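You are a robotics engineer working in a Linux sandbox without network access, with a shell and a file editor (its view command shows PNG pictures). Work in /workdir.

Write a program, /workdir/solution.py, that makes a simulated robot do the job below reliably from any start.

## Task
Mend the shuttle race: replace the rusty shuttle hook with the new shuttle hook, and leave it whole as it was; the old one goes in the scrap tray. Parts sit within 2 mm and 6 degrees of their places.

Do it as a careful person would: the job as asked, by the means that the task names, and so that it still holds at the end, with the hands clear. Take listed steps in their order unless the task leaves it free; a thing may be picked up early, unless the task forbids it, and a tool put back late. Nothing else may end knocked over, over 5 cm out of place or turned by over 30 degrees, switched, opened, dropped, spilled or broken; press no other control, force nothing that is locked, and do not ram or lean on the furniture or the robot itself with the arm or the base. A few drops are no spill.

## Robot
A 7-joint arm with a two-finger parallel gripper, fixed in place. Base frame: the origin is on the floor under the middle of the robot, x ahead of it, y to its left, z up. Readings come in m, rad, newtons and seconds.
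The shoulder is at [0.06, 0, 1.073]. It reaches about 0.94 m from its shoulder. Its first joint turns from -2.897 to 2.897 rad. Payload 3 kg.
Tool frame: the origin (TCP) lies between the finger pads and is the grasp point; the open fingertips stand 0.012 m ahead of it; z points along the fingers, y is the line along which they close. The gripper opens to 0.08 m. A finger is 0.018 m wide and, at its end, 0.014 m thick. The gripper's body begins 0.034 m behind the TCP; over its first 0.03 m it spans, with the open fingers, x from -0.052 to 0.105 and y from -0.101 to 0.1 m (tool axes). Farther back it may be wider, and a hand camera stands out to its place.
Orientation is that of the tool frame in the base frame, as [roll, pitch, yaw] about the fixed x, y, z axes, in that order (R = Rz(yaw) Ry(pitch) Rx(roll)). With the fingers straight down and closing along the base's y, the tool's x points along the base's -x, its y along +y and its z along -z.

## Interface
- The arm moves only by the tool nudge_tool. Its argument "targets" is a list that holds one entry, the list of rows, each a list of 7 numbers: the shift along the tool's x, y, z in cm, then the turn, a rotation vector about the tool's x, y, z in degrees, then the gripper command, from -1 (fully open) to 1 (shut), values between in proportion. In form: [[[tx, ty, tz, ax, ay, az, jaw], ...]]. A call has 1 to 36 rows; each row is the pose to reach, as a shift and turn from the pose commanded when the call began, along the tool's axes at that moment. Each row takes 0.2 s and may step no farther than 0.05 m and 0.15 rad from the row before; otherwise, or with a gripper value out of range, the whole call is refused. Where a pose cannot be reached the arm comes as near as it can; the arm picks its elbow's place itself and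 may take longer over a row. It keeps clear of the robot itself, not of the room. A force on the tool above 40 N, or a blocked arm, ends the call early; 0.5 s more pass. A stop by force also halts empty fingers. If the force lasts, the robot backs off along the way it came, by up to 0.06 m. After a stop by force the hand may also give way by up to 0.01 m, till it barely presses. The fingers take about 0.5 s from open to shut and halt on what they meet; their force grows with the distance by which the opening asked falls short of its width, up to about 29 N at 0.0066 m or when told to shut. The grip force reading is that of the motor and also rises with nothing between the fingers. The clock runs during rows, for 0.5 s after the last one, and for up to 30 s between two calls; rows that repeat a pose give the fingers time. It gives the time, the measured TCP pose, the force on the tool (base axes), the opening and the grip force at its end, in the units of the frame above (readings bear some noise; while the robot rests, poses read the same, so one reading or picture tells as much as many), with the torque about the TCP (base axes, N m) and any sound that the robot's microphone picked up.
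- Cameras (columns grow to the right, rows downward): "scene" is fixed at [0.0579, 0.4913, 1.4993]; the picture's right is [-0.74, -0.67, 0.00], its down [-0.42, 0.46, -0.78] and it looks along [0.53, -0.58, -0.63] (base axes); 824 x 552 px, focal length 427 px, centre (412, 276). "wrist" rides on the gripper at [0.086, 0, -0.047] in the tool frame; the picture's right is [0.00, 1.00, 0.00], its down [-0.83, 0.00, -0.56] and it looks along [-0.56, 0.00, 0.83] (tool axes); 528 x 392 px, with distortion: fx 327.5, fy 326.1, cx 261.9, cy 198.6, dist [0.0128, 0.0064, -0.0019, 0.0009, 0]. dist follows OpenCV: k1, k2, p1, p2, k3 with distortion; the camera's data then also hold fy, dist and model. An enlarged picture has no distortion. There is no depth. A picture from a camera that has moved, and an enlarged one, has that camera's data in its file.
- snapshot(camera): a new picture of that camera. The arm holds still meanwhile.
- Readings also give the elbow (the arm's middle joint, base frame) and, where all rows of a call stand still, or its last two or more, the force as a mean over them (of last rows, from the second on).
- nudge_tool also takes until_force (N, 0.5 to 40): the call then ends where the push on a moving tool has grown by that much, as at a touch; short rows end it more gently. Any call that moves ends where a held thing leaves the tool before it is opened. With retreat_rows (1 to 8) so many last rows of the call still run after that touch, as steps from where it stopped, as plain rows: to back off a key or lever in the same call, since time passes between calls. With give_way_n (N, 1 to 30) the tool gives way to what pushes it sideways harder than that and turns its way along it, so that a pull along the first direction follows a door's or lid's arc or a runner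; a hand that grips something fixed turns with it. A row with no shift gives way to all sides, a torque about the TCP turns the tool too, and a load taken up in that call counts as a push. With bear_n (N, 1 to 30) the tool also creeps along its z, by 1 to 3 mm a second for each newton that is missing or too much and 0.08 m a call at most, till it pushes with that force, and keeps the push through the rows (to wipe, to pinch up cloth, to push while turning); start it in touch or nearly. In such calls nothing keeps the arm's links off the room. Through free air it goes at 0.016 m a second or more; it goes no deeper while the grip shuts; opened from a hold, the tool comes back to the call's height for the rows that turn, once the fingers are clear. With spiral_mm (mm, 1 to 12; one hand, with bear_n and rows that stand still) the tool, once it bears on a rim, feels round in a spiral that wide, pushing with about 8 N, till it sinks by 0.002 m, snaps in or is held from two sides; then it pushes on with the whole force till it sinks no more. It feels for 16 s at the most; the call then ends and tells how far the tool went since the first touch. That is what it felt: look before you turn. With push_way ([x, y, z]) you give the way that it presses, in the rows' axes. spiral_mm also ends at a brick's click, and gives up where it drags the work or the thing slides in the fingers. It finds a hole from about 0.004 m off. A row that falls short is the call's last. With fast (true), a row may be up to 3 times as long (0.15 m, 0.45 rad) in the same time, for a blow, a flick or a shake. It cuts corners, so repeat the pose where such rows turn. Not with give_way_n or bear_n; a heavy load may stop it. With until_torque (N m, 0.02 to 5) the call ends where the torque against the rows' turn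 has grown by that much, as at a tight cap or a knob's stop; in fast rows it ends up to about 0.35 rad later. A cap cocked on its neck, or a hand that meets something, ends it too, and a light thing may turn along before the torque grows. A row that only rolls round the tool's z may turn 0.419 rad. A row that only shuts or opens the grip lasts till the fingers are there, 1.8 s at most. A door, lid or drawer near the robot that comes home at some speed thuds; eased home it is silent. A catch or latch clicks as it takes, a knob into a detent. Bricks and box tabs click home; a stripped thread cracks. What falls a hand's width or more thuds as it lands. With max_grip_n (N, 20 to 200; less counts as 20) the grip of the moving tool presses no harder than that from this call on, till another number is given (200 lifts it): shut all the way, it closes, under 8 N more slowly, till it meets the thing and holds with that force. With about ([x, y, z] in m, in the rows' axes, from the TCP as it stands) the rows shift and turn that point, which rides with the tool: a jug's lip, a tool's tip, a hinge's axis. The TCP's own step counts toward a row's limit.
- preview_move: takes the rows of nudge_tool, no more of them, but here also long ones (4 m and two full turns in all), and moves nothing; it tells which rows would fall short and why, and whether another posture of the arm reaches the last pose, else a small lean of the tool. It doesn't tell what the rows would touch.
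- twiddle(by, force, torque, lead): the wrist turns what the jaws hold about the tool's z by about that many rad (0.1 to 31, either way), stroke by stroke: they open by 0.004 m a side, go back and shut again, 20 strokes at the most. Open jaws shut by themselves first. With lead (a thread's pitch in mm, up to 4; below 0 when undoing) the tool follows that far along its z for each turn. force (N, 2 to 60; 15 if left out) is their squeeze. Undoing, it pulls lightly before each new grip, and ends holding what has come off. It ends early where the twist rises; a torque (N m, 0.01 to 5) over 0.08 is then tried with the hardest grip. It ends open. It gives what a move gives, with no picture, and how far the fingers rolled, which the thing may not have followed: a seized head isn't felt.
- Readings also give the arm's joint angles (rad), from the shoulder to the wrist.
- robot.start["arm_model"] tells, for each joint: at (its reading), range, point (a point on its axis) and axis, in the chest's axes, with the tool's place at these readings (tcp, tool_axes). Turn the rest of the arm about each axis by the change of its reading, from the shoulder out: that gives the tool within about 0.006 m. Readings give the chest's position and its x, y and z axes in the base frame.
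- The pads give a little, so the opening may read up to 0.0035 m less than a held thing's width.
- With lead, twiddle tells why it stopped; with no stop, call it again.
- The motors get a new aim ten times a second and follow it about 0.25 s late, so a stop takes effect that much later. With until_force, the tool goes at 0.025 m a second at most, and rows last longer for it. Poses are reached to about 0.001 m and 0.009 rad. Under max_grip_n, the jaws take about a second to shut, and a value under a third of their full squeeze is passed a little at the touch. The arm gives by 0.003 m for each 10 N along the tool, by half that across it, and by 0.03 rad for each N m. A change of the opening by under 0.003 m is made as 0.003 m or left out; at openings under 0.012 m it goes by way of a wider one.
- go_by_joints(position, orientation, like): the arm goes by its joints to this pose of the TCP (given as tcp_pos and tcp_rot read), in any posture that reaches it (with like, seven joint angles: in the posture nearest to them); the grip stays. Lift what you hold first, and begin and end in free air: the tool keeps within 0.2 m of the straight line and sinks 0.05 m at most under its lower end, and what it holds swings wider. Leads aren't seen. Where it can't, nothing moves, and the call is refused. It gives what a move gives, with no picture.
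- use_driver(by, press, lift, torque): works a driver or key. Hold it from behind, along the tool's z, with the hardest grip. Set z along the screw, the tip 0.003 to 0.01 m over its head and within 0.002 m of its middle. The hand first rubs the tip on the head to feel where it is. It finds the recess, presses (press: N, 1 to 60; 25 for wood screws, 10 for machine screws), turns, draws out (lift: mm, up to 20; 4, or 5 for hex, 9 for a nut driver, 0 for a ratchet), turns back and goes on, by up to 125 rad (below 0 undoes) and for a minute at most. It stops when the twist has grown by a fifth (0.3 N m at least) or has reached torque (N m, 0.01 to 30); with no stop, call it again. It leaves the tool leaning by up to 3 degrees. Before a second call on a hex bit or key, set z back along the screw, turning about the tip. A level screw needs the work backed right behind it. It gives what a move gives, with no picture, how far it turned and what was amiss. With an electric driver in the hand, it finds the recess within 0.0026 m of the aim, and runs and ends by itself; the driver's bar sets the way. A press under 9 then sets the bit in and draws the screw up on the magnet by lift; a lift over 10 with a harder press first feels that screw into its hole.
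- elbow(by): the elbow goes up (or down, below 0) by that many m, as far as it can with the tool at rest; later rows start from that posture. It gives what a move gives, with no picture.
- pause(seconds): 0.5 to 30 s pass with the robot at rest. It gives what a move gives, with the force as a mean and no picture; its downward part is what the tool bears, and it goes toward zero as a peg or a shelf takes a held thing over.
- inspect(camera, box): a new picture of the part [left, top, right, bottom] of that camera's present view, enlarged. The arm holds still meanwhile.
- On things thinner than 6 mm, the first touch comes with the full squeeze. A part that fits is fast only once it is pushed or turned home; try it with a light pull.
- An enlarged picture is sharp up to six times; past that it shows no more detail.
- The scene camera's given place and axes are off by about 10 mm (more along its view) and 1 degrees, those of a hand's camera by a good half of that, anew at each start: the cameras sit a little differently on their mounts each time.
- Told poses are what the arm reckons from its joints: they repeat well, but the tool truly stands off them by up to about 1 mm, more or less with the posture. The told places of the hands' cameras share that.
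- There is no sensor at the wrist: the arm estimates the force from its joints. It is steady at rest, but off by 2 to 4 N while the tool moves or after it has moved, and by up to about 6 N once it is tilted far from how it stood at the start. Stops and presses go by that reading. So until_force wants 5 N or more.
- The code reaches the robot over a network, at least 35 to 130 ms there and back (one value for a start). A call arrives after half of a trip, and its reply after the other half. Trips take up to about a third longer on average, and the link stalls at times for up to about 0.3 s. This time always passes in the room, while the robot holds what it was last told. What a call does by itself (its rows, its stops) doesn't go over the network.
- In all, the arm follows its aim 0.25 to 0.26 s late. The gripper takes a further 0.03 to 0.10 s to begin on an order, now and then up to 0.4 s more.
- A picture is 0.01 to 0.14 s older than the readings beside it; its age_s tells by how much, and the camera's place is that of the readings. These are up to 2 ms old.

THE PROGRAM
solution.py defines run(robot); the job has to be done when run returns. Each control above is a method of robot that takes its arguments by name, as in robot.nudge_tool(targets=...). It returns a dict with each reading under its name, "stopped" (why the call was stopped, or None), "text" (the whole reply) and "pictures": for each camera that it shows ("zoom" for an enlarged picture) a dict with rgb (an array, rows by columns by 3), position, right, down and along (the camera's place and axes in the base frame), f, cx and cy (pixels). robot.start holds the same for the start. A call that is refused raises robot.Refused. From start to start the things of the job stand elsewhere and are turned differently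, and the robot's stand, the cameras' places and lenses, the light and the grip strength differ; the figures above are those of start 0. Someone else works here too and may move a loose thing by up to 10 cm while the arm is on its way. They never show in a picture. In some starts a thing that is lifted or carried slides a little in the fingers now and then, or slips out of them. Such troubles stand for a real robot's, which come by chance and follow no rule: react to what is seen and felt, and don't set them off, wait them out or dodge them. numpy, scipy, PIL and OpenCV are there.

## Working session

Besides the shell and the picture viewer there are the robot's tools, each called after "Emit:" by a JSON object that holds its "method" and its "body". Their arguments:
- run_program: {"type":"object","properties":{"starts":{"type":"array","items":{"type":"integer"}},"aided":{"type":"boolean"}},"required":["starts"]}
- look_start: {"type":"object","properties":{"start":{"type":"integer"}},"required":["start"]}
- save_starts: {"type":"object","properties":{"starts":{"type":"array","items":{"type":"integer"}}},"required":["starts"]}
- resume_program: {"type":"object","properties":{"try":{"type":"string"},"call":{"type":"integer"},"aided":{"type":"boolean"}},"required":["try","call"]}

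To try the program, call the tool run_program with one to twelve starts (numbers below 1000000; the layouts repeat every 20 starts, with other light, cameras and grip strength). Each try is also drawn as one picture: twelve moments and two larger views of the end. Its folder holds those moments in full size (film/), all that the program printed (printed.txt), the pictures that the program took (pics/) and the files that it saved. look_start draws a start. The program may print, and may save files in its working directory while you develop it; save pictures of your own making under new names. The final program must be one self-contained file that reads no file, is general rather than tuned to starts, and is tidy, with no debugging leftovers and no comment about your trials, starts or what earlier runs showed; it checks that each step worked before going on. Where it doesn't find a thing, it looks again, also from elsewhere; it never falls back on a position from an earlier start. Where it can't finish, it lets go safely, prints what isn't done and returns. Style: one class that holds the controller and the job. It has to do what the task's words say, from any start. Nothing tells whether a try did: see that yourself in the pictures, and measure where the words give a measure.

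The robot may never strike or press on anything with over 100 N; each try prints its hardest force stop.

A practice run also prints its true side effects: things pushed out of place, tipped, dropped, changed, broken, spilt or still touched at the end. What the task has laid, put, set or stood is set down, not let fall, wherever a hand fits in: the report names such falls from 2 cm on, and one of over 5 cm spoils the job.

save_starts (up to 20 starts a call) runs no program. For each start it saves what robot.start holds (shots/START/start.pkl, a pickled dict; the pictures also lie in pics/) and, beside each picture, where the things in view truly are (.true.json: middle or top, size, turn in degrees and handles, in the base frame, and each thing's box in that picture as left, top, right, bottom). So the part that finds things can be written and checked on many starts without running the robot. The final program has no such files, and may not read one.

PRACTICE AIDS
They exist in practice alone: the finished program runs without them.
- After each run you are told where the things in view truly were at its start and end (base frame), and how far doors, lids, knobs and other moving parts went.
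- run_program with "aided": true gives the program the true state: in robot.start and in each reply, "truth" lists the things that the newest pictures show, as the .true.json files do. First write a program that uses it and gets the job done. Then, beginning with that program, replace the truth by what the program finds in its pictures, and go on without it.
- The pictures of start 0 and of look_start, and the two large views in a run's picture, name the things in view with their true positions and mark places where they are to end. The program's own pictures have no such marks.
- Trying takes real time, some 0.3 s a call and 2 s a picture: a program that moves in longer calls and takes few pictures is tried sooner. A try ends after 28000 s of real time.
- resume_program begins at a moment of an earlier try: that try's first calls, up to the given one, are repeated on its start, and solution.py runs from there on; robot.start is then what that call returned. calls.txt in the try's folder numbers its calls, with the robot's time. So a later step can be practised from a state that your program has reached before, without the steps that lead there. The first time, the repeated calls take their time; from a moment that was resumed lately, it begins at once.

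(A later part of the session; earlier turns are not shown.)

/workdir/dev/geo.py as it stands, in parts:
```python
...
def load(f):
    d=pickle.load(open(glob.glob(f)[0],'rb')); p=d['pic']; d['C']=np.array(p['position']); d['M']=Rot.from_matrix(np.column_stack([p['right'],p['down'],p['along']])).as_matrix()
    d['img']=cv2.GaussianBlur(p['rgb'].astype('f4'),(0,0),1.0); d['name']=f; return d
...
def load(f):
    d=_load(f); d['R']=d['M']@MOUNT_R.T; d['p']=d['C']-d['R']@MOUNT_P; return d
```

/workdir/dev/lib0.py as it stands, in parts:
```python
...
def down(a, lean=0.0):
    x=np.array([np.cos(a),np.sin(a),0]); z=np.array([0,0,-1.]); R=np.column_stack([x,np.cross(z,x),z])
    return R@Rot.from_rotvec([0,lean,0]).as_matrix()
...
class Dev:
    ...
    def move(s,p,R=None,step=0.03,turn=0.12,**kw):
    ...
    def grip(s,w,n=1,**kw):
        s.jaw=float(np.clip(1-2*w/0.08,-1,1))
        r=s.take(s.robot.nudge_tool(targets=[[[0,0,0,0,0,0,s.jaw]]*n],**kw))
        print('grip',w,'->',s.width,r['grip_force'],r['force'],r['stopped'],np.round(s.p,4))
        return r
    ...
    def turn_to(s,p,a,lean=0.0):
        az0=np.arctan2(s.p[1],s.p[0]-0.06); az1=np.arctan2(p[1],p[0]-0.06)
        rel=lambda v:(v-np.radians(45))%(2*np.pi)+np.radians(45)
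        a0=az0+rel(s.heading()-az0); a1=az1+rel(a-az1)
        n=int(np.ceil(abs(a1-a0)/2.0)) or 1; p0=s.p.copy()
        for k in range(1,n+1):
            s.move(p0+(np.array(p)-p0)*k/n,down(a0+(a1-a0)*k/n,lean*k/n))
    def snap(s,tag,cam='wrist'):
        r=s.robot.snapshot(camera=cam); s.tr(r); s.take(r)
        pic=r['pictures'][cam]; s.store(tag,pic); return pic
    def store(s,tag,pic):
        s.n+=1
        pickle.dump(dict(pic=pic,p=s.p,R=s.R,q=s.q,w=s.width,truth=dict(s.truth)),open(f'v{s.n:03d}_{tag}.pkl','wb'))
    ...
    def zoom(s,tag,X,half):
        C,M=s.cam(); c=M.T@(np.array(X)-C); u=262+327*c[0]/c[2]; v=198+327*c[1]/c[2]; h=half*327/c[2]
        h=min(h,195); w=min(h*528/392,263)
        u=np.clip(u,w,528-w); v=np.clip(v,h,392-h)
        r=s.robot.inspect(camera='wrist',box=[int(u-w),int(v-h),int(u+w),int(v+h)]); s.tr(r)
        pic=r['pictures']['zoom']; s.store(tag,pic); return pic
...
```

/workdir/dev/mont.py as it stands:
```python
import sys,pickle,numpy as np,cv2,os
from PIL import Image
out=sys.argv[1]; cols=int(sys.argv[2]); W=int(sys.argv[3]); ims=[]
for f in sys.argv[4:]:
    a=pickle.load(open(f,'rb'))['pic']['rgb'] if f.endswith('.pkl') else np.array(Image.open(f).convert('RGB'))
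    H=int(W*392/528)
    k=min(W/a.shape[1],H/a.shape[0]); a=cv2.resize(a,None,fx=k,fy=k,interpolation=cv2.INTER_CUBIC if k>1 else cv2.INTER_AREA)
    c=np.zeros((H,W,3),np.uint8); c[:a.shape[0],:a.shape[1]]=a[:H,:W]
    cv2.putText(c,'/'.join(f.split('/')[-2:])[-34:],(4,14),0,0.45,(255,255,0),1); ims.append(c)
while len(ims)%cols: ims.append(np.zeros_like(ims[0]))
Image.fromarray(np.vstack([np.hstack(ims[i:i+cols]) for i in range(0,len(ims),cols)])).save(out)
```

View /workdir/dev/a.png

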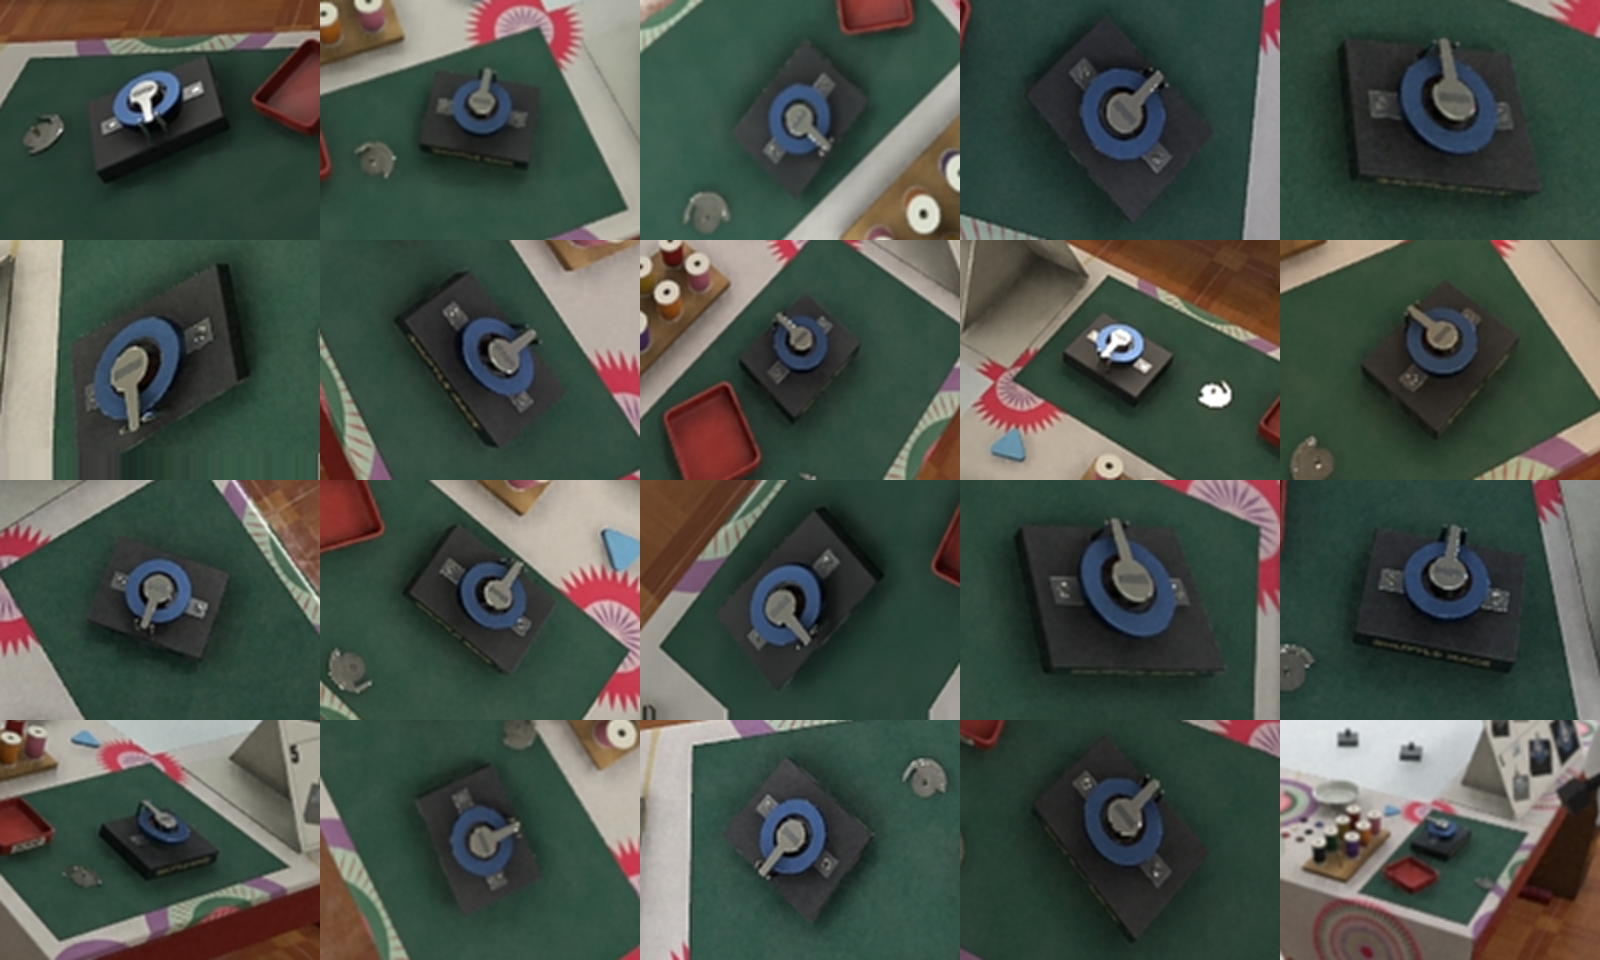

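```bash
cd /workdir; cat > dev/c2.py <<'EOF'
import pickle,json,glob,numpy as np,cv2
for k in range(20):
    t={}
    for f in glob.glob(f'../shots/{k}/pics/*.true.json'): t.update({x['name']:x for x in json.load(open(f))['things']})
    out=[k]
    for n in ('race block','new shuttle hook','race scrap','leaflet','spool rack'):
        if n in t:
            c=np.array(t[n].get('centre',t[n].get('top'))); out.append(f"{n[:10]} {c[:2]} r={np.hypot(c[0]-.06,c[1]):.3f} yaw {t[n]['yaw']}")
    print(*out)
EOF
cd dev; python3 c2.py; cat ../runs/008_start5/printed.txt | cut -c1-300 | head -40
```

```text
0 race block [0.713 0.443] r=0.789 yaw 73.0 new shuttl [0.785 0.524] r=0.895 yaw 152.0 race scrap [0.636 0.325] r=0.661 yaw -72.0
1 race block [0.093 0.782] r=0.783 yaw 59.0 new shuttl [0.093 0.669] r=0.670 yaw 36.0 race scrap [0.06  0.583] r=0.583 yaw 90.0
2 race block [0.023 0.701] r=0.702 yaw 99.0 new shuttl [0.018 0.822] r=0.823 yaw -125.0 race scrap [0.069 0.567] r=0.567 yaw 148.0
3 race block [0.186 0.732] r=0.743 yaw 56.0 new shuttl [0.233 0.495] r=0.524 yaw -91.0 race scrap [0.177 0.569] r=0.581 yaw 0.0 spool rack [-0.03  0.59] r=0.597 yaw -90.0
4 race block [0.165 0.789] r=0.796 yaw 111.0 new shuttl [0.219 0.667] r=0.686 yaw -26.0 race scrap [0.11  0.633] r=0.635 yaw 90.0
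5 race block [0.105 0.801] r=0.802 yaw 96.0 new shuttl [0.064 0.67 ] r=0.670 yaw 61.0 race scrap [0.101 0.567] r=0.568 yaw -170.0
6 race block [0.006 0.767] r=0.769 yaw 100.0 new shuttl [0.09  0.544] r=0.545 yaw 151.0 race scrap [-0.006  0.612] r=0.616 yaw 123.0 spool rack [-0.18  0.64] r=0.684 yaw -90.0
7 race block [0.192 0.776] r=0.787 yaw 86.0 new shuttl [0.281 0.677] r=0.712 yaw -54.0 race scrap [0.177 0.651] r=0.661 yaw 158.0 spool rack [0.02 0.69] r=0.691 yaw -90.0
8 race block [0.595 0.455] r=0.702 yaw 41.0 new shuttl [0.53  0.348] r=0.585 yaw 120.0 race scrap [0.464 0.265] r=0.483 yaw 39.0
9 race block [0.179 0.781] r=0.790 yaw 111.0 new shuttl [0.213 0.649] r=0.667 yaw 177.0 race scrap [0.11  0.583] r=0.585 yaw 90.0 spool rack [-0.03  0.64] r=0.646 yaw -90.0
10 race block [0.118 0.777] r=0.779 yaw 128.0 new shuttl [0.16  0.593] r=0.601 yaw -98.0 race scrap [0.06  0.583] r=0.583 yaw 90.0 spool rack [-0.08  0.64] r=0.655 yaw -90.0
11 race block [0.118 0.701] r=0.703 yaw 93.0 new shuttl [0.253 0.655] r=0.683 yaw -87.0 race scrap [0.151 0.547] r=0.555 yaw -30.0 spool rack [-0.03  0.59] r=0.597 yaw -90.0
12 race block [0.199 0.78 ] r=0.792 yaw 82.0 new shuttl [0.212 0.616] r=0.634 yaw 93.0 race scrap [0.09  0.653] r=0.654 yaw -80.0
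13 race block [0.16  0.791] r=0.797 yaw 117.0 new shuttl [0.214 0.6  ] r=0.619 yaw 69.0 race scrap [0.121 0.613] r=0.616 yaw 75.0 spool rack [-0.03  0.64] r=0.646 yaw -90.0
14 race block [0.132 0.75 ] r=0.753 yaw 76.0 new shuttl [0.176 0.637] r=0.647 yaw 123.0 race scrap [0.044 0.604] r=0.604 yaw -4.0 spool rack [-0.08  0.59] r=0.606 yaw -90.0
15 race block [ 0.843 -0.1  ] r=0.789 yaw -2.0 new shuttl [ 0.718 -0.108] r=0.667 yaw -41.0 race scrap [ 0.683 -0.01 ] r=0.623 yaw 0.0 spool rack [0.74 0.13] r=0.692 yaw 180.0
16 race block [0.165 0.777] r=0.784 yaw 83.0 new shuttl [0.07  0.716] r=0.716 yaw 24.0 race scrap [0.115 0.612] r=0.614 yaw -166.0 spool rack [-0.03  0.69] r=0.696 yaw -90.0
17 race block [0.082 0.78 ] r=0.780 yaw 43.0 new shuttl [0.112 0.657] r=0.659 yaw -113.0 race scrap [0.01  0.583] r=0.585 yaw 90.0
18 race block [0.216 0.69 ] r=0.707 yaw 61.0 new shuttl [0.276 0.562] r=0.602 yaw 93.0 race scrap [0.16  0.533] r=0.542 yaw 90.0
19 race block [0.55  0.579] r=0.759 yaw 40.0 new shuttl [0.58  0.423] r=0.670 yaw 126.0 race scrap [0.449 0.484] r=0.621 yaw 112.0
move [0.2376 0.5574 0.9812] err mm [ 0.3  0.  -0.4] deg [-0.12  0.09  0.04] F [-0.2, -0.5, 0.4] w 0.0802 q [ 1.03  0.22  0.24  2.04 -0.07  0.9  -0.32] 
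move [0.105 0.801 0.93 ] err mm [-0.5 -0.3 -0.1] deg [-0.08 -0.12 -0.1 ] F [-0.9, -0.7, -0.6] w 0.0802 q [ 1.37  1.17  0.41  0.61 -0.39  1.4  -1.64] 
1 0 {} 8.9 [1.2 1.  0.2][-0.01 -0.12 -0.21] | 10.0 [1.1 0.9 0.2][-0.01 -0.12 -0.21] | 11.1 [1.1 0.9 0.1][-0.01 -0.12 -0.21]
1 0 {} 12.9 [0.3 0.9 1.3][-0.01 -0.12 -0.21] | 14.0 [0.3 0.8 1. ][-0.01 -0.12 -0.21] | 15.1 [0.3 0.8 0.9][-0.01 -0.12 -0.21]
1 0 {} 16.9 [0.3 0.8 0.8][-0.01 -0.12 -0.21] | 18.0 [0.4 0.7 0.4][-0.01 -0.12 -0.21] | 19.1 [0.4 0.7 0.4][-0.01 -0.12 -0.21]
4 0 {} 21.6 [0.8 0.5 0.7][-0.01 -0.12 -0.21] | 22.7 [0.8 0.5 0.5][-0.01 -0.12 -0.21] | 23.8 [0.8 0.5 0.5][-0.01 -0.12 -0.21]
4 0 {} 26.1 [0.8 0.2 0.9][-0.01 -0.12 -0.21] | 27.2 [0.8 0.1 0.5][-0.01 -0.12 -0.21] | 28.3 [0.8 0.1 0.5][-0.01 -0.12 -0.21]
4 0 {} 30.9 [0.1 0.6 0.6][-0.01 -0.12 -0.21] | 32.0 [0.3 0.6 0.7][-0.01 -0.12 -0.21] | 33.1 [0.3 0.6 0.6][-0.01 -0.12 -0.21]
10 0 {} 36.6 [0.3 0.5 0.7][-0.01 -0.12 -0.21] | 37.7 [0.2 0.5 1. ][-0.01 -0.12 -0.21] | 38.8 [0.2 0.5 1. ][-0.01 -0.12 -0.21]
10 0 {} 42.4 [0.2 0.3 0.6][-0.01 -0.12 -0.21] | 43.5 [0.2 0.3 1. ][-0.01 -0.12 -0.21] | 44.6 [0.1 0.3 0.9][-0.01 -0.12 -0.21]
10 0 {} 48.2 [0.4 0.6 0.8][-0.01 -0.12 -0.21] | 49.2 [0.5 0.6 0.8][-0.01 -0.12 -0.21] | 50.3 [0.5 0.6 0.8][-0.01 -0.12 -0.21]
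20 0 {} 55.9 [0.6 0.3 0.6][-0.01 -0.12 -0.21] | 57.0 [0.5 0.4 0.8][-0.01 -0.12 -0.21] | 58.1 [0.5 0.4 0.8][-0.01 -0.12 -0.21]
20 0 {} 63.8 [0.5 0.8 0.6][-0.01 -0.12 -0.21] | 64.9 [0.5 0.8 0.8][-0.01 -0.12 -0.21] | 66.0 [0.5 0.8 0.7][-0.01 -0.12 -0.21]
20 0 {} 71.5 [0.6 0.7 0.1][-0.01 -0.12 -0.21] | 72.6 [0.6 0.7 0.3][-0.01 -0.12 -0.21] | 73.7 [0.6 0.7 0.3][-0.01 -0.12 -0.21]
4 5 {} 77.1 [0.7 0.5 0.9][-0.01 -0.12 -0.21] | 78.2 [0.8 0.5 0.8][-0.01 -0.12 -0.21] | 79.3 [0.7 0.5 0.8][-0.01 -0.12 -0.21]
4 5 {} 82.7 [0.6 0.3 0.5][-0.01 -0.12 -0.21] | 83.7 [0.6 0.3 0.6][-0.01 -0.12 -0.21] | 84.8 [0.6 0.3 0.6][-0.01 -0.12 -0.21]
4 5 {} 88.2 [0.6 0.1 0.4][-0.01 -0.12 -0.21] | 89.3 [0.6 0.1 0.3][-0.01 -0.12 -0.21] | 90.4 [0.6 0.1 0.3][-0.01 -0.12 -0.21]
10 0 {'until_force': 8} 94.0 [1.  0.3 0.3][-0.01 -0.12 -0.21] | 95.0 [0.9 0.4 0.6][-0.01 -0.12 -0.21] | 96.1 [0.9 0.3 0.6][-0.01 -0.12 -0.21]
10 0 {'until_force': 8} 99.7 [1.2 0.5 0.4][-0.01 -0.12 -0.21] | 100.8 [1.2 0.6 0.7][-0.01 -0.12 -0.21] | 101.9 [1.2 0.6 0.6][-0.01 -0.12 -0.21]
10 0 {'until_force': 8} 105.5 [1.1 0.4 0.2][-0.01 -0.12 -0.21] | 106.6 [1.  0.4 0.5][-0.01 -0.12 -0.21] | 107.7 [1.  0.4 0.4][-0.01 -0.12 -0.21]
```

```bash
cd /workdir; cat > dev/e10.py <<'EOF'
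def run(robot):
    s=Dev(robot)
    SC=robot.start['pictures']['scene']
    def szoom(tag,X,half):
        p=SC
        c=np.array(X)-p['position']; z=c@p['along']; u=p['cx']+p['f']*(c@p['right'])/z; v=p['cy']+p['f']*(c@p['down'])/z; h=half*p['f']/z
        r=robot.inspect(camera='scene',box=[int(max(0,u-h*1.5)),int(max(0,v-h)),int(min(824,u+h*1.5)),int(min(552,v+h))]); s.store(tag,r['pictures']['zoom'])
    P=lambda z,X:np.array([X[0],X[1],z])
    # start 9: free mat around (0.25,0.55)
    X=[0.235,0.545]; a=np.radians(0)
    s.grip(0.0,3)
    s.turn_to(P(1.05,X),a)
    v=P(1.1,X)-SC['position']; v/=np.linalg.norm(v)
    for ax in (0,1):
        z=np.array([0,0,-1.]); z-=v*(z@v); z/=np.linalg.norm(z)
        R=np.column_stack([np.cross(v,z),v,z]) if ax==0 else np.column_stack([-v,np.cross(z,-v),z])
        print(np.round(R,2))
        try:
            s.move(P(1.08,X),R); szoom('hand',s.p-R[:,2]*0.06,0.11)
        except Exception as e: print(e)
        s.move(P(1.05,X),down(a))
    a=np.radians(60)
    s.turn_to(P(0.9,X),a+np.radians(-60))
    for lean in (0,20,35,45,55,65):
        R=down(np.radians(0),np.radians(lean))
        s.move(P(0.84,X),R); s.move(P(0.775,X),R,step=0.003,until_force=6); print('LEAN',lean,np.round(s.p,4),np.round(s.R[:,2],3)); 
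        szoom(f'lean{lean}',s.p,0.12)
        s.move(P(0.86,X),R)
    s.move(P(0.9,X),down(0))
EOF
cat dev/lib0.py dev/e10.py > solution.py
```

```text
(no output)
```

Emit:
{"method": "run_program", "body": {"starts": [9], "aided": true}}

```text
start 9: the program ran to its end; ended at 62 s after 35 calls; force stops 1, the hardest at 40 N; side effects: none; picture: runs/013_start9/film.png
truly, at the start (base frame, m): race block middle [0.179, 0.781, 0.804], turned 111.0 degrees; new shuttle hook middle [0.213, 0.649, 0.784], turned 177.0 degrees; race ring middle [0.179, 0.781, 0.816], turned 111.0 degrees; bobbin case middle [0.168, 0.776, 0.823], turned 111.0 degrees; rusty shuttle hook middle [0.176, 0.779, 0.82], turned 111.0 degrees; race scrap top [0.11, 0.583, 0.781], turned 90.0 degrees; scrap tray middle [0.11, 0.583, 0.787], turned 90.0 degrees; thread spool middle [-0.006, 0.616, 0.809], turned -88.0 degrees; thread spool middle [-0.054, 0.568, 0.809], turned -9.0 degrees; thread spool middle [-0.006, 0.664, 0.809], turned -136.0 degrees; thread spool middle [-0.054, 0.616, 0.809], turned -171.0 degrees; spool rack middle [-0.03, 0.64, 0.798], turned -90.0 degrees; thread spool middle [-0.006, 0.712, 0.809], turned 18.0 degrees; thread spool middle [-0.054, 0.664, 0.809], turned -127.0 degrees; thread spool middle [-0.054, 0.712, 0.809], turned 135.0 degrees; lid middle [-0.17, 0.565, 0.844], turned -90.0 degrees
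truly, at the end (base frame, m): race block middle [0.179, 0.781, 0.804], turned 111.0 degrees; new shuttle hook middle [0.213, 0.649, 0.784], turned 177.0 degrees; race ring middle [0.179, 0.781, 0.816], turned 111.0 degrees; bobbin case middle [0.168, 0.776, 0.823], turned 111.0 degrees; rusty shuttle hook middle [0.176, 0.779, 0.82], turned 111.0 degrees; race scrap top [0.11, 0.583, 0.781], turned 90.0 degrees; scrap tray middle [0.11, 0.583, 0.787], turned 90.0 degrees; thread spool middle [-0.006, 0.616, 0.809], turned -88.0 degrees; thread spool middle [-0.006, 0.664, 0.809], turned -136.0 degrees; thread spool middle [-0.054, 0.568, 0.809], turned -9.0 degrees; spool rack middle [-0.03, 0.64, 0.798], turned -90.0 degrees; thread spool middle [-0.006, 0.712, 0.809], turned 18.0 degrees; thread spool middle [-0.054, 0.616, 0.809], turned -171.0 degrees; thread spool middle [-0.054, 0.664, 0.809], turned -127.0 degrees; thread spool middle [-0.054, 0.712, 0.809], turned 135.0 degrees; tailor's chalk middle [-0.019, 0.83, 0.778], turned -70.0 degrees
[ 0.2  0.5 16.8] deg [-0.17 -0.12  0.11] F [1.2, -1.1, 1.5] w 0.0 q [ 1.76  0.61 -0.42  2.12 -0.84  0.51 -0.97] stopped in row 18: the force on the tool changed by as much as was asked; the commanded pose now lies on the row's line, as far along as the tool got
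LEAN 35 [0.2352 0.5455 0.7918] [ 0.575 -0.001 -0.818]
move [0.235 0.545 0.86 ] err mm [ 0.  -1.6  0. ] deg [ 0.4   0.22 -0.29] F [-0.8, 1.7, -0.1] w 0.0 q [ 1.75  0.43 -0.4   2.17 -0.82  0.61 -1.05] 
move [0.235 0.545 0.84 ] err mm [0.1 1.2 1. ] deg [0.02 0.08 0.14] F [1.2, 0.5, 0.0] w 0.0 q [ 1.84  0.52 -0.45  2.13 -0.98  0.69 -0.86] 
move [0.235 0.545 0.775] err mm [-0.2 -0.3 16.8] deg [-0.06  0.08  0.05] F [2.2, 1.0, 0.9] w 0.0 q [ 1.85  0.65 -0.46  2.09 -0.99  0.62 -0.79] stopped in row 19: the force on the tool passed its limit at 40 N (the readings are from after the stop); the commanded pose is now the measured one
LEAN 45 [0.2348 0.5447 0.7918] [ 0.706 -0.    -0.708]
move [0.235 0.545 0.86 ] err mm [ 0.6 -1.2 -0.2] deg [-0.07  0.19  0.16] F [2.5, -0.1, 0.2] w 0.0 q [ 1.85  0.47 -0.46  2.15 -0.98  0.71 -0.89] 
move [0.235 0.545 0.84 ] err mm [0.5 1.7 0.5] deg [ 0.35 -0.24 -0.13] F [1.6, 1.3, -0.5] w 0.0 q [ 1.96  0.59 -0.51  2.1  -1.08  0.8  -0.72] 
move [0.235 0.545 0.775] err mm [-0.6  0.4 23. ] deg [-0.12  0.51 -0.05] F [1.2, -0.8, 2.3] w 0.0 q [ 1.92  0.68 -0.48  2.07 -1.09  0.76 -0.67] stopped in row 16: the force on the tool changed by as much as was asked; the commanded pose now lies on the row's line, as far along as the tool got
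LEAN 55 [0.2344 0.5454 0.798 ] [ 0.814 -0.002 -0.581]
move [0.235 0.545 0.86 ] err mm [-0.5 -1.  -1. ] deg [-0.28 -0.23  0.11] F [1.2, 0.3, 0.5] w 0.0 q [ 1.94  0.53 -0.49  2.12 -1.09  0.84 -0.75] 
move [0.235 0.545 0.84 ] err mm [0.7 0.5 0.9] deg [ 0.16 -0.2  -0.29] F [0.9, 0.6, 0.5] w 0.0 q [ 2.    0.65 -0.51  2.07 -1.16  0.95 -0.61] 
move [0.235 0.545 0.775] err mm [ 0.4  0.7 37.8] deg [0.14 0.03 0.  ] F [0.5, 0.8, 1.1] w 0.0 q [ 2.    0.72 -0.51  2.05 -1.15  0.91 -0.58] stopped in row 11: the force on the tool changed by as much as was asked; the commanded pose now lies on the row's line, as far along as the tool got
LEAN 65 [0.2354 0.5457 0.8128] [ 0.906  0.001 -0.423]
move [0.235 0.545 0.86 ] err mm [-0.3 -0.6 -0.2] deg [ 0.09 -0.09  0.01] F [1.0, -0.1, 0.6] w 0.0 q [ 2.02  0.6  -0.52  2.1  -1.16  0.96 -0.64] 
move [0.235 0.545 0.9  ] err mm [-0.1  0.8  0. ] deg [ 0.09 -0.4   0.17] F [-1.9, 0.8, 0.3] w 0.0 q [ 1.32  0.31 -0.06  2.14  0.02  0.69 -1.89]
```

```bash
cd /workdir; cut -c1-200 runs/013_start9/printed.txt; python3 dev/mont.py dev/a.png 3 530 runs/013_start9/v0*.pkl
```

```text
grip 0.0 -> 0.0 26.3 [0.0, 0.0, 0.2] None [0.1706 0.5042 1.0426]
move [0.2028 0.5246 1.0463] err mm [0.  0.5 0.6] deg [ 0.    0.21 -0.08] F [-2.7, 1.3, 0.0] w 0.0 q [ 1.3   0.01  0.01  2.12  0.    1.01 -0.27] 
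move [0.235 0.545 1.05 ] err mm [-0.1  0.  -0.4] deg [ 0.03 -0.11  0.17] F [-0.4, 1.2, 0.2] w 0.0 q [ 1.2   0.09  0.07  2.01 -0.01  1.04 -1.88] 
[[ 0.57 -0.52  0.64]
 [-0.82 -0.36  0.44]
 [-0.   -0.77 -0.63]]
move [0.235 0.545 1.08 ] err mm [ 0.  -0.2  0.7] deg [ 0.26 -0.18 -0.39] F [-0.4, 0.7, 1.0] w 0.0 q [ 1.15 -0.11  0.16  2.34 -1.3   0.54  0.2 ] 
move [0.235 0.545 1.05 ] err mm [-0.4 -0.5 -0.2] deg [-0.21 -0.    0.4 ] F [-1.5, 1.0, 1.1] w 0.0 q [ 1.26  0.09  0.    2.01  0.    1.04 -1.89] 
[[ 0.52  0.57  0.64]
 [ 0.36 -0.82  0.44]
 [ 0.77 -0.   -0.63]]
move [0.235 0.545 1.08 ] err mm [0.3 0.5 0.1] deg [-0.28  0.05  0.06] F [-0.1, 1.9, 0.3] w 0.0 q [ 1.23 -0.1   0.08  2.34 -1.3   0.54 -1.39] 
move [0.235 0.545 1.05 ] err mm [-0.2  0.3 -0.6] deg [-0.03  0.17 -0.29] F [-0.2, 1.2, 1.2] w 0.0 q [ 1.22  0.09  0.04  2.01  0.    1.04 -1.88] 
move [0.235 0.545 0.9  ] err mm [ 0.7 -0.2  0.2] deg [ 0.38 -0.   -0.11] F [-1.5, 1.9, 3.1] w 0.0 q [ 1.27  0.31 -0.01  2.14  0.01  0.69 -1.89] 
move [0.235 0.545 0.84 ] err mm [ 0.   0.5 -0.1] deg [ 0.02 -0.17  0.34] F [-0.1, 0.4, 0.1] w 0.0 q [ 1.29  0.44 -0.03  2.14  0.01  0.57 -1.89] 
move [0.235 0.545 0.775] err mm [-0.1  0.  13.8] deg [ 0.02 -0.17  0.34] F [-1.3, -0.9, 3.4] w 0.0 q [ 1.27  0.55 -0.01  2.12  0.    0.47 -1.89] stopped in row 20: the force on the tool changed by as 
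LEAN 0 [0.2349 0.545  0.7888] [ 0.003  0.    -1.   ]
move [0.235 0.545 0.86 ] err mm [ 0.6 -0.3 -0.2] deg [-0.02  0.29 -0.29] F [-1.3, 2.1, 2.0] w 0.0 q [ 1.25  0.39  0.01  2.14  0.    0.61 -1.88] 
move [0.235 0.545 0.84 ] err mm [-0.3  0.2 -0.2] deg [ 0.03  0.18 -0.16] F [-1.6, 1.6, 1.3] w 0.0 q [ 1.58  0.44 -0.28  2.18 -0.47  0.5  -1.4 ] 
move [0.235 0.545 0.775] err mm [-0.4  0.6 16. ] deg [-0.3  -0.17 -0.22] F [-0.6, -1.6, 3.3] w 0.0 q [ 1.57  0.56 -0.28  2.14 -0.5   0.43 -1.34] stopped in row 19: the force on the tool changed by as 
LEAN 20 [0.2346 0.5456 0.791 ] [ 0.345 -0.006 -0.939]
move [0.235 0.545 0.86 ] err mm [ 0.1 -1.3  0.1] deg [0.09 0.   0.2 ] F [-2.1, 1.6, 0.8] w 0.0 q [ 1.55  0.39 -0.25  2.19 -0.49  0.54 -1.4 ] 
move [0.235 0.545 0.84 ] err mm [0.4 0.7 0.6] deg [-0.07 -0.12  0.18] F [-0.1, 1.7, -0.6] w 0.0 q [ 1.77  0.48 -0.43  2.15 -0.81  0.58 -1.04] 
move [0.235 0.545 0.775] err mm [ 0.2  0.5 16.8] deg [-0.17 -0.12  0.11] F [1.2, -1.1, 1.5] w 0.0 q [ 1.76  0.61 -0.42  2.12 -0.84  0.51 -0.97] stopped in row 18: the force on the tool changed by as m
LEAN 35 [0.2352 0.5455 0.7918] [ 0.575 -0.001 -0.818]
move [0.235 0.545 0.86 ] err mm [ 0.  -1.6  0. ] deg [ 0.4   0.22 -0.29] F [-0.8, 1.7, -0.1] w 0.0 q [ 1.75  0.43 -0.4   2.17 -0.82  0.61 -1.05] 
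move [0.235 0.545 0.84 ] err mm [0.1 1.2 1. ] deg [0.02 0.08 0.14] F [1.2, 0.5, 0.0] w 0.0 q [ 1.84  0.52 -0.45  2.13 -0.98  0.69 -0.86] 
move [0.235 0.545 0.775] err mm [-0.2 -0.3 16.8] deg [-0.06  0.08  0.05] F [2.2, 1.0, 0.9] w 0.0 q [ 1.85  0.65 -0.46  2.09 -0.99  0.62 -0.79] stopped in row 19: the force on the tool passed its limit
LEAN 45 [0.2348 0.5447 0.7918] [ 0.706 -0.    -0.708]
move [0.235 0.545 0.86 ] err mm [ 0.6 -1.2 -0.2] deg [-0.07  0.19  0.16] F [2.5, -0.1, 0.2] w 0.0 q [ 1.85  0.47 -0.46  2.15 -0.98  0.71 -0.89] 
move [0.235 0.545 0.84 ] err mm [0.5 1.7 0.5] deg [ 0.35 -0.24 -0.13] F [1.6, 1.3, -0.5] w 0.0 q [ 1.96  0.59 -0.51  2.1  -1.08  0.8  -0.72] 
move [0.235 0.545 0.775] err mm [-0.6  0.4 23. ] deg [-0.12  0.51 -0.05] F [1.2, -0.8, 2.3] w 0.0 q [ 1.92  0.68 -0.48  2.07 -1.09  0.76 -0.67] stopped in row 16: the force on the tool changed by as m
LEAN 55 [0.2344 0.5454 0.798 ] [ 0.814 -0.002 -0.581]
move [0.235 0.545 0.86 ] err mm [-0.5 -1.  -1. ] deg [-0.28 -0.23  0.11] F [1.2, 0.3, 0.5] w 0.0 q [ 1.94  0.53 -0.49  2.12 -1.09  0.84 -0.75] 
move [0.235 0.545 0.84 ] err mm [0.7 0.5 0.9] deg [ 0.16 -0.2  -0.29] F [0.9, 0.6, 0.5] w 0.0 q [ 2.    0.65 -0.51  2.07 -1.16  0.95 -0.61] 
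move [0.235 0.545 0.775] err mm [ 0.4  0.7 37.8] deg [0.14 0.03 0.  ] F [0.5, 0.8, 1.1] w 0.0 q [ 2.    0.72 -0.51  2.05 -1.15  0.91 -0.58] stopped in row 11: the force on the tool changed by as much 
LEAN 65 [0.2354 0.5457 0.8128] [ 0.906  0.001 -0.423]
move [0.235 0.545 0.86 ] err mm [-0.3 -0.6 -0.2] deg [ 0.09 -0.09  0.01] F [1.0, -0.1, 0.6] w 0.0 q [ 2.02  0.6  -0.52  2.1  -1.16  0.96 -0.64] 
move [0.235 0.545 0.9  ] err mm [-0.1  0.8  0. ] deg [ 0.09 -0.4   0.17] F [-1.9, 0.8, 0.3] w 0.0 q [ 1.32  0.31 -0.06  2.14  0.02  0.69 -1.89] 
```

View /workdir/dev/a.png

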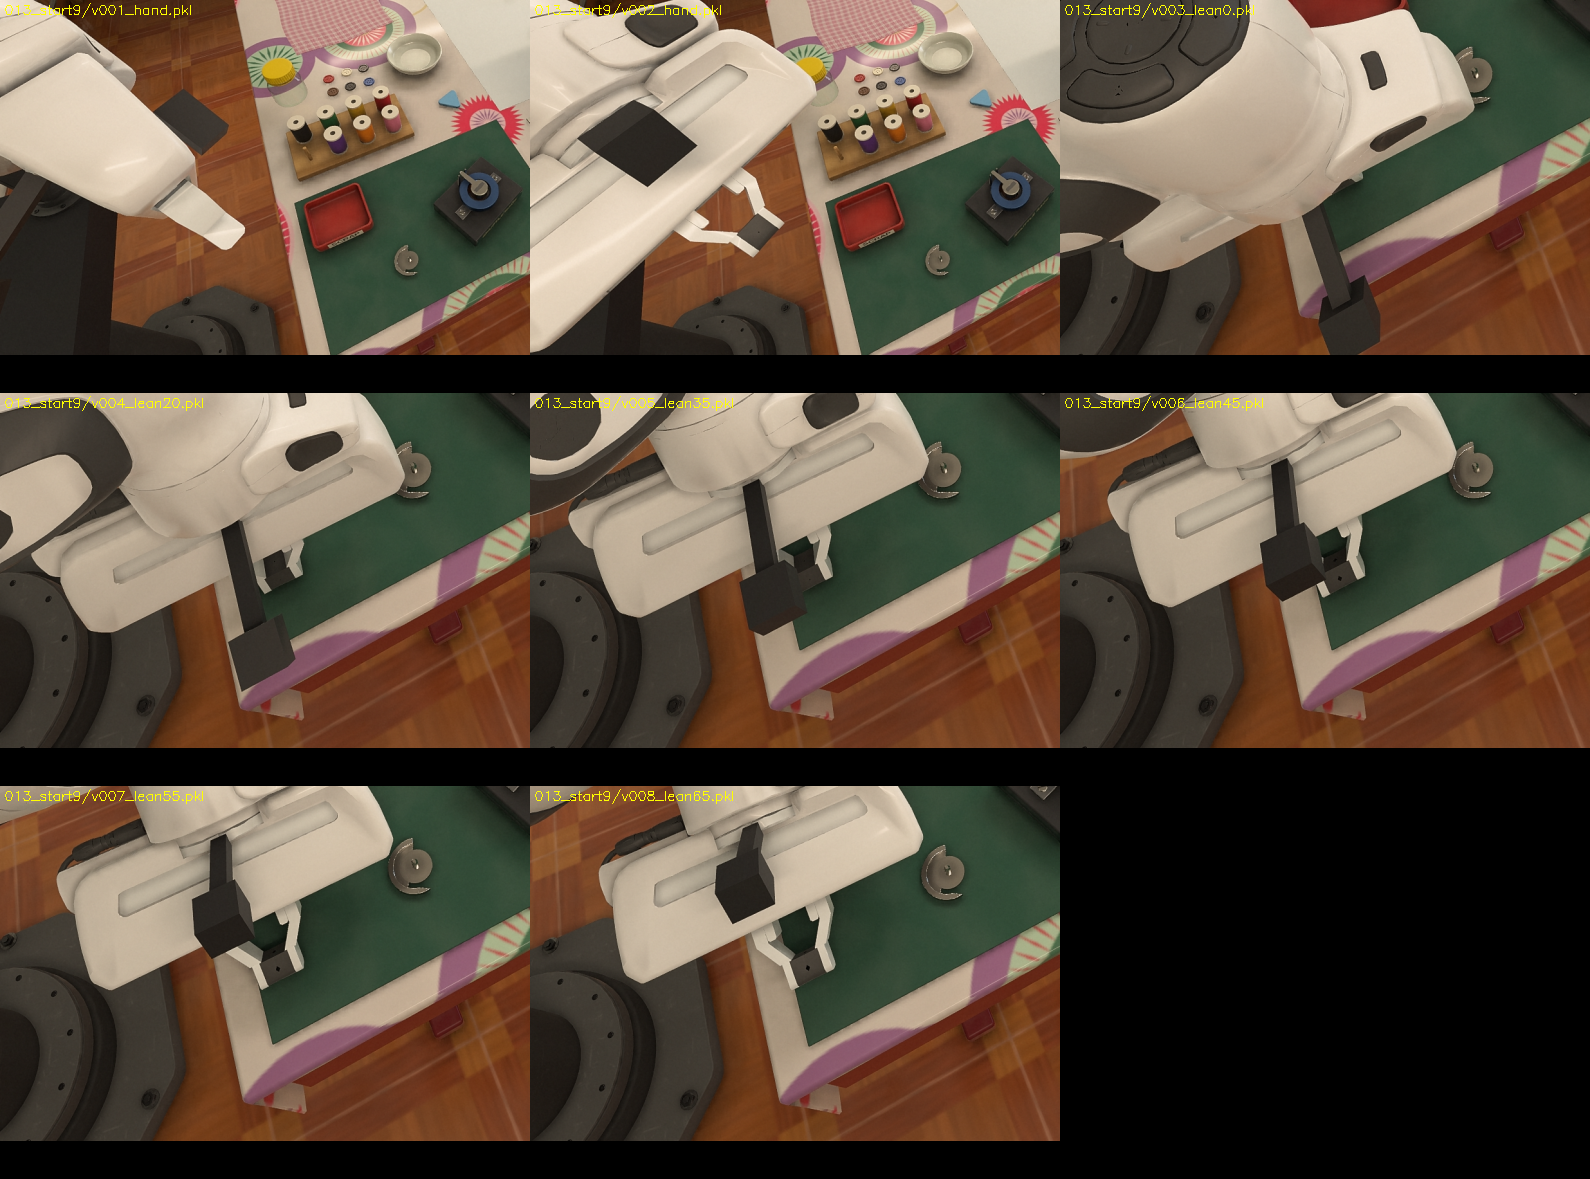

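```bash
cd /workdir; cat > dev/e11.py <<'EOF'
def run(robot):
    s=Dev(robot)
    SC=robot.start['pictures']['scene']
    def szoom(tag,X,half):
        p=SC
        c=np.array(X)-p['position']; z=c@p['along']; u=p['cx']+p['f']*(c@p['right'])/z; v=p['cy']+p['f']*(c@p['down'])/z; h=half*p['f']/z
        r=robot.inspect(camera='scene',box=[int(max(0,u-h*1.5)),int(max(0,v-h)),int(min(824,u+h*1.5)),int(min(552,v+h))]); s.store(tag,r['pictures']['zoom'])
    P=lambda z,X:np.array([X[0],X[1],z])
    H=np.array([0.7869,0.5275]); az=np.arctan2(H[1],H[0]-0.06); u=np.array([np.cos(az),np.sin(az)]); S=np.array([0.06,0])
    s.grip(0.014,3)
    s.turn_to(P(1.08,S+0.6*u),az+np.pi); s.snap('over')
    s.turn_to(P(0.95,S+0.7*u),az-0.01)
    s.move(P(0.9,S+0.8*u),down(az,np.radians(30)))
    for lean in (25,30,35,40,45):
      for z in (0.7975,0.87):
        best=None
        for r in np.arange(0.86,0.92,0.003):
            d=s.R.T@(P(z,S+r*u)-s.p); w=Rot.from_matrix(s.R.T@down(az,np.radians(lean))).as_rotvec()
            t=robot.preview_move(targets=[[[float(v) for v in [*(d*100),*np.degrees(w),s.jaw]]]])
            if 'short' in t['text'] and 'no row' not in t['text'].lower(): break
            best=r; ok=t['text']
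        print(lean,z,best,t['text'][:300],{k:v for k,v in t.items() if k not in('text','pictures')})
    print(ok)
    R=down(az,np.radians(38)); X=H-0.003*u
    s.move(P(0.88,X),R); s.snap('pre'); s.zoom('pre',P(0.78,H),0.03); szoom('pre',s.p-[0,0,0.04],0.13)
    s.move(P(0.84,X),R,step=0.004,until_force=6)
    r=s.move(P(0.7975,X),R,step=0.002,until_force=6); szoom('low',s.p,0.13); s.zoom('low',s.p-[0,0,0.01],0.03)
    if s.p[2]<0.801:
        s.grip(0,4); s.zoom('grip',s.p-[0,0,0.01],0.03)
    s.move(P(0.88,X),R,step=0.01); s.zoom('up',s.p-[0,0,0.01],0.03)
    print(s.truth)
EOF
cat dev/lib0.py dev/e11.py > solution.py
```

```text
(no output)
```

Emit:
{"method": "run_program", "body": {"starts": [0], "aided": true}}

```text
start 0: the program ran to its end; ended at 43 s after 161 calls; force stops 0; side effects: none; picture: runs/014_start0/film.png
truly, at the start (base frame, m): race block middle [0.713, 0.443, 0.804], turned 73.0 degrees; new shuttle hook middle [0.785, 0.524, 0.784], turned 152.0 degrees; race ring middle [0.713, 0.443, 0.816], turned 73.0 degrees; bobbin case middle [0.701, 0.446, 0.823], turned 73.0 degrees; race scrap top [0.636, 0.325, 0.781], turned -72.0 degrees
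truly, at the end (base frame, m): race block middle [0.713, 0.443, 0.804], turned 73.0 degrees; new shuttle hook middle [0.785, 0.524, 0.784], turned 152.0 degrees; race scrap top [0.636, 0.325, 0.781], turned -72.0 degrees; tailor's chalk middle [0.644, 0.671, 0.778], turned -115.0 degrees; thread spool middle [0.57, 0.578, 0.809], turned -27.0 degrees; thread spool middle [0.536, 0.544, 0.809], turned 179.0 degrees; scrap tray middle [0.636, 0.325, 0.787], turned -72.0 degrees; thread spool middle [0.536, 0.612, 0.809], turned 90.0 degrees; thread spool middle [0.502, 0.511, 0.809], turned -133.0 degrees; thread spool middle [0.502, 0.578, 0.809], turned -172.0 degrees; spool rack middle [0.502, 0.544, 0.798], turned -135.0 degrees; leaflet middle [0.991, 0.773, 0.908], turned 45.0 degrees; thread spool middle [0.468, 0.544, 0.809], turned 144.0 degrees; thread spool middle [0.434, 0.511, 0.809], turned -54.0 degrees
0.0139 q [ 0.45  1.24  0.32  0.86 -0.5   0.43 -2.92] 
move [0.7845 0.5257 0.84  ] err mm [ 0.   0.2 -0.1] deg [-0.07 -0.18  0.  ] F [-1.4, 2.0, 1.7] w 0.0139 q [ 0.47  1.34  0.32  0.78 -0.5   0.41 -2.93] 
move [0.7845 0.5257 0.7975] err mm [0.3 0.9 5.4] deg [-0.11  0.43  0.08] F [-1.9, 2.1, 2.2] w 0.0139 q [ 0.51  1.51  0.34  0.56 -0.47  0.46 -3.  ] stopped in row 22: the force on the tool changed by as much as was asked; the commanded pose now lies on the row's line, as far along as the tool got
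move [0.7845 0.5257 0.88  ] err mm [-0.7 -1.1 -0.8] deg [ 0.6  -0.4  -0.36] F [-1.2, 1.7, 0.4] w 0.0139 q [ 0.45  1.23  0.32  0.89 -0.52  0.4  -2.89] 
{'race block': {'name': 'race block', 'centre': [0.713, 0.443, 0.804], 'size': [0.11, 0.085, 0.055], 'yaw': 73.0, 'tilt': 0, 'foot_top_z': [0.777, 0.832]}, 'new shuttle hook': {'name': 'new shuttle hook', 'centre': [0.785, 0.524, 0.784], 'size': [0.042, 0.033, 0.014], 'yaw': 152.0, 'tilt': 0, 'foot_top_z': [0.777, 0.792]}, 'race ring': {'name': 'race ring', 'centre': [0.713, 0.443, 0.816], 'size': [0.058, 0.058, 0.01], 'yaw': 73.0, 'tilt': 0, 'foot_top_z': [0.811, 0.821]}, 'bobbin case': {'name': 'bobbin case', 'centre': [0.701, 0.446, 0.823], 'size': [0.025, 0.049, 0.015], 'yaw': 73.0, 'tilt': 0, 'foot_top_z': [0.815, 0.831]}, 'race scrap': {'name': 'race scrap', 'top': [0.636, 0.325, 0.781], 'size': [0.079, 0.069], 'yaw': -72.0}, 'rusty shuttle hook': {'name': 'rusty shuttle hook', 'centre': [0.709, 0.444, 0.82], 'size': [0.042, 0.033, 0.014], 'yaw': 73.0, 'tilt': 0, 'foot_top_z': [0.813, 0.828]}, 'scrap tray': {'name': 'scrap tray', 'centre': [0.636, 0.325, 0.787], 'size': [0.085, 0.075, 0.02], 'yaw': -72.0, 'tilt': 0, 'foot_top_z': [0.777, 0.797]}, 'thread spool': {'name': 'thread spool', 'centre': [0.434, 0.511, 0.809], 'size': [0.028, 0.028, 0.045], 'yaw': -54.0, 'tilt': 0, 'foot_top_z': [0.787, 0.832]}, 'spool rack': {'name': 'spool rack', 'centre': [0.502, 0.544, 0.798], 'size': [0.2, 0.1, 0.047], 'yaw': -135.0, 'tilt': 0, 'foot_top_z': [0.775, 0.822]}, 'button': {'name': 'button', 'centre': [0.42, 0.623, 0.777], 'size': [0.022, 0.021, 0.004], 'yaw': -132.0, 'tilt': 0, 'foot_top_z': [0.775, 0.779]}, "tailor's chalk": {'name': "tailor's chalk", 'centre': [0.644, 0.671, 0.778], 'size': [0.041, 0.038, 0.007], 'yaw': -115.0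, 'tilt': 0, 'foot_top_z': [0.775, 0.782]}, 'leaflet': {'name': 'leaflet', 'centre': [0.991, 0.773, 0.908], 'size': [0.42, 0.193, 0.265], 'yaw': 45.0, 'tilt': 0, 'foot_top_z': [0.775, 1.04]}}
```

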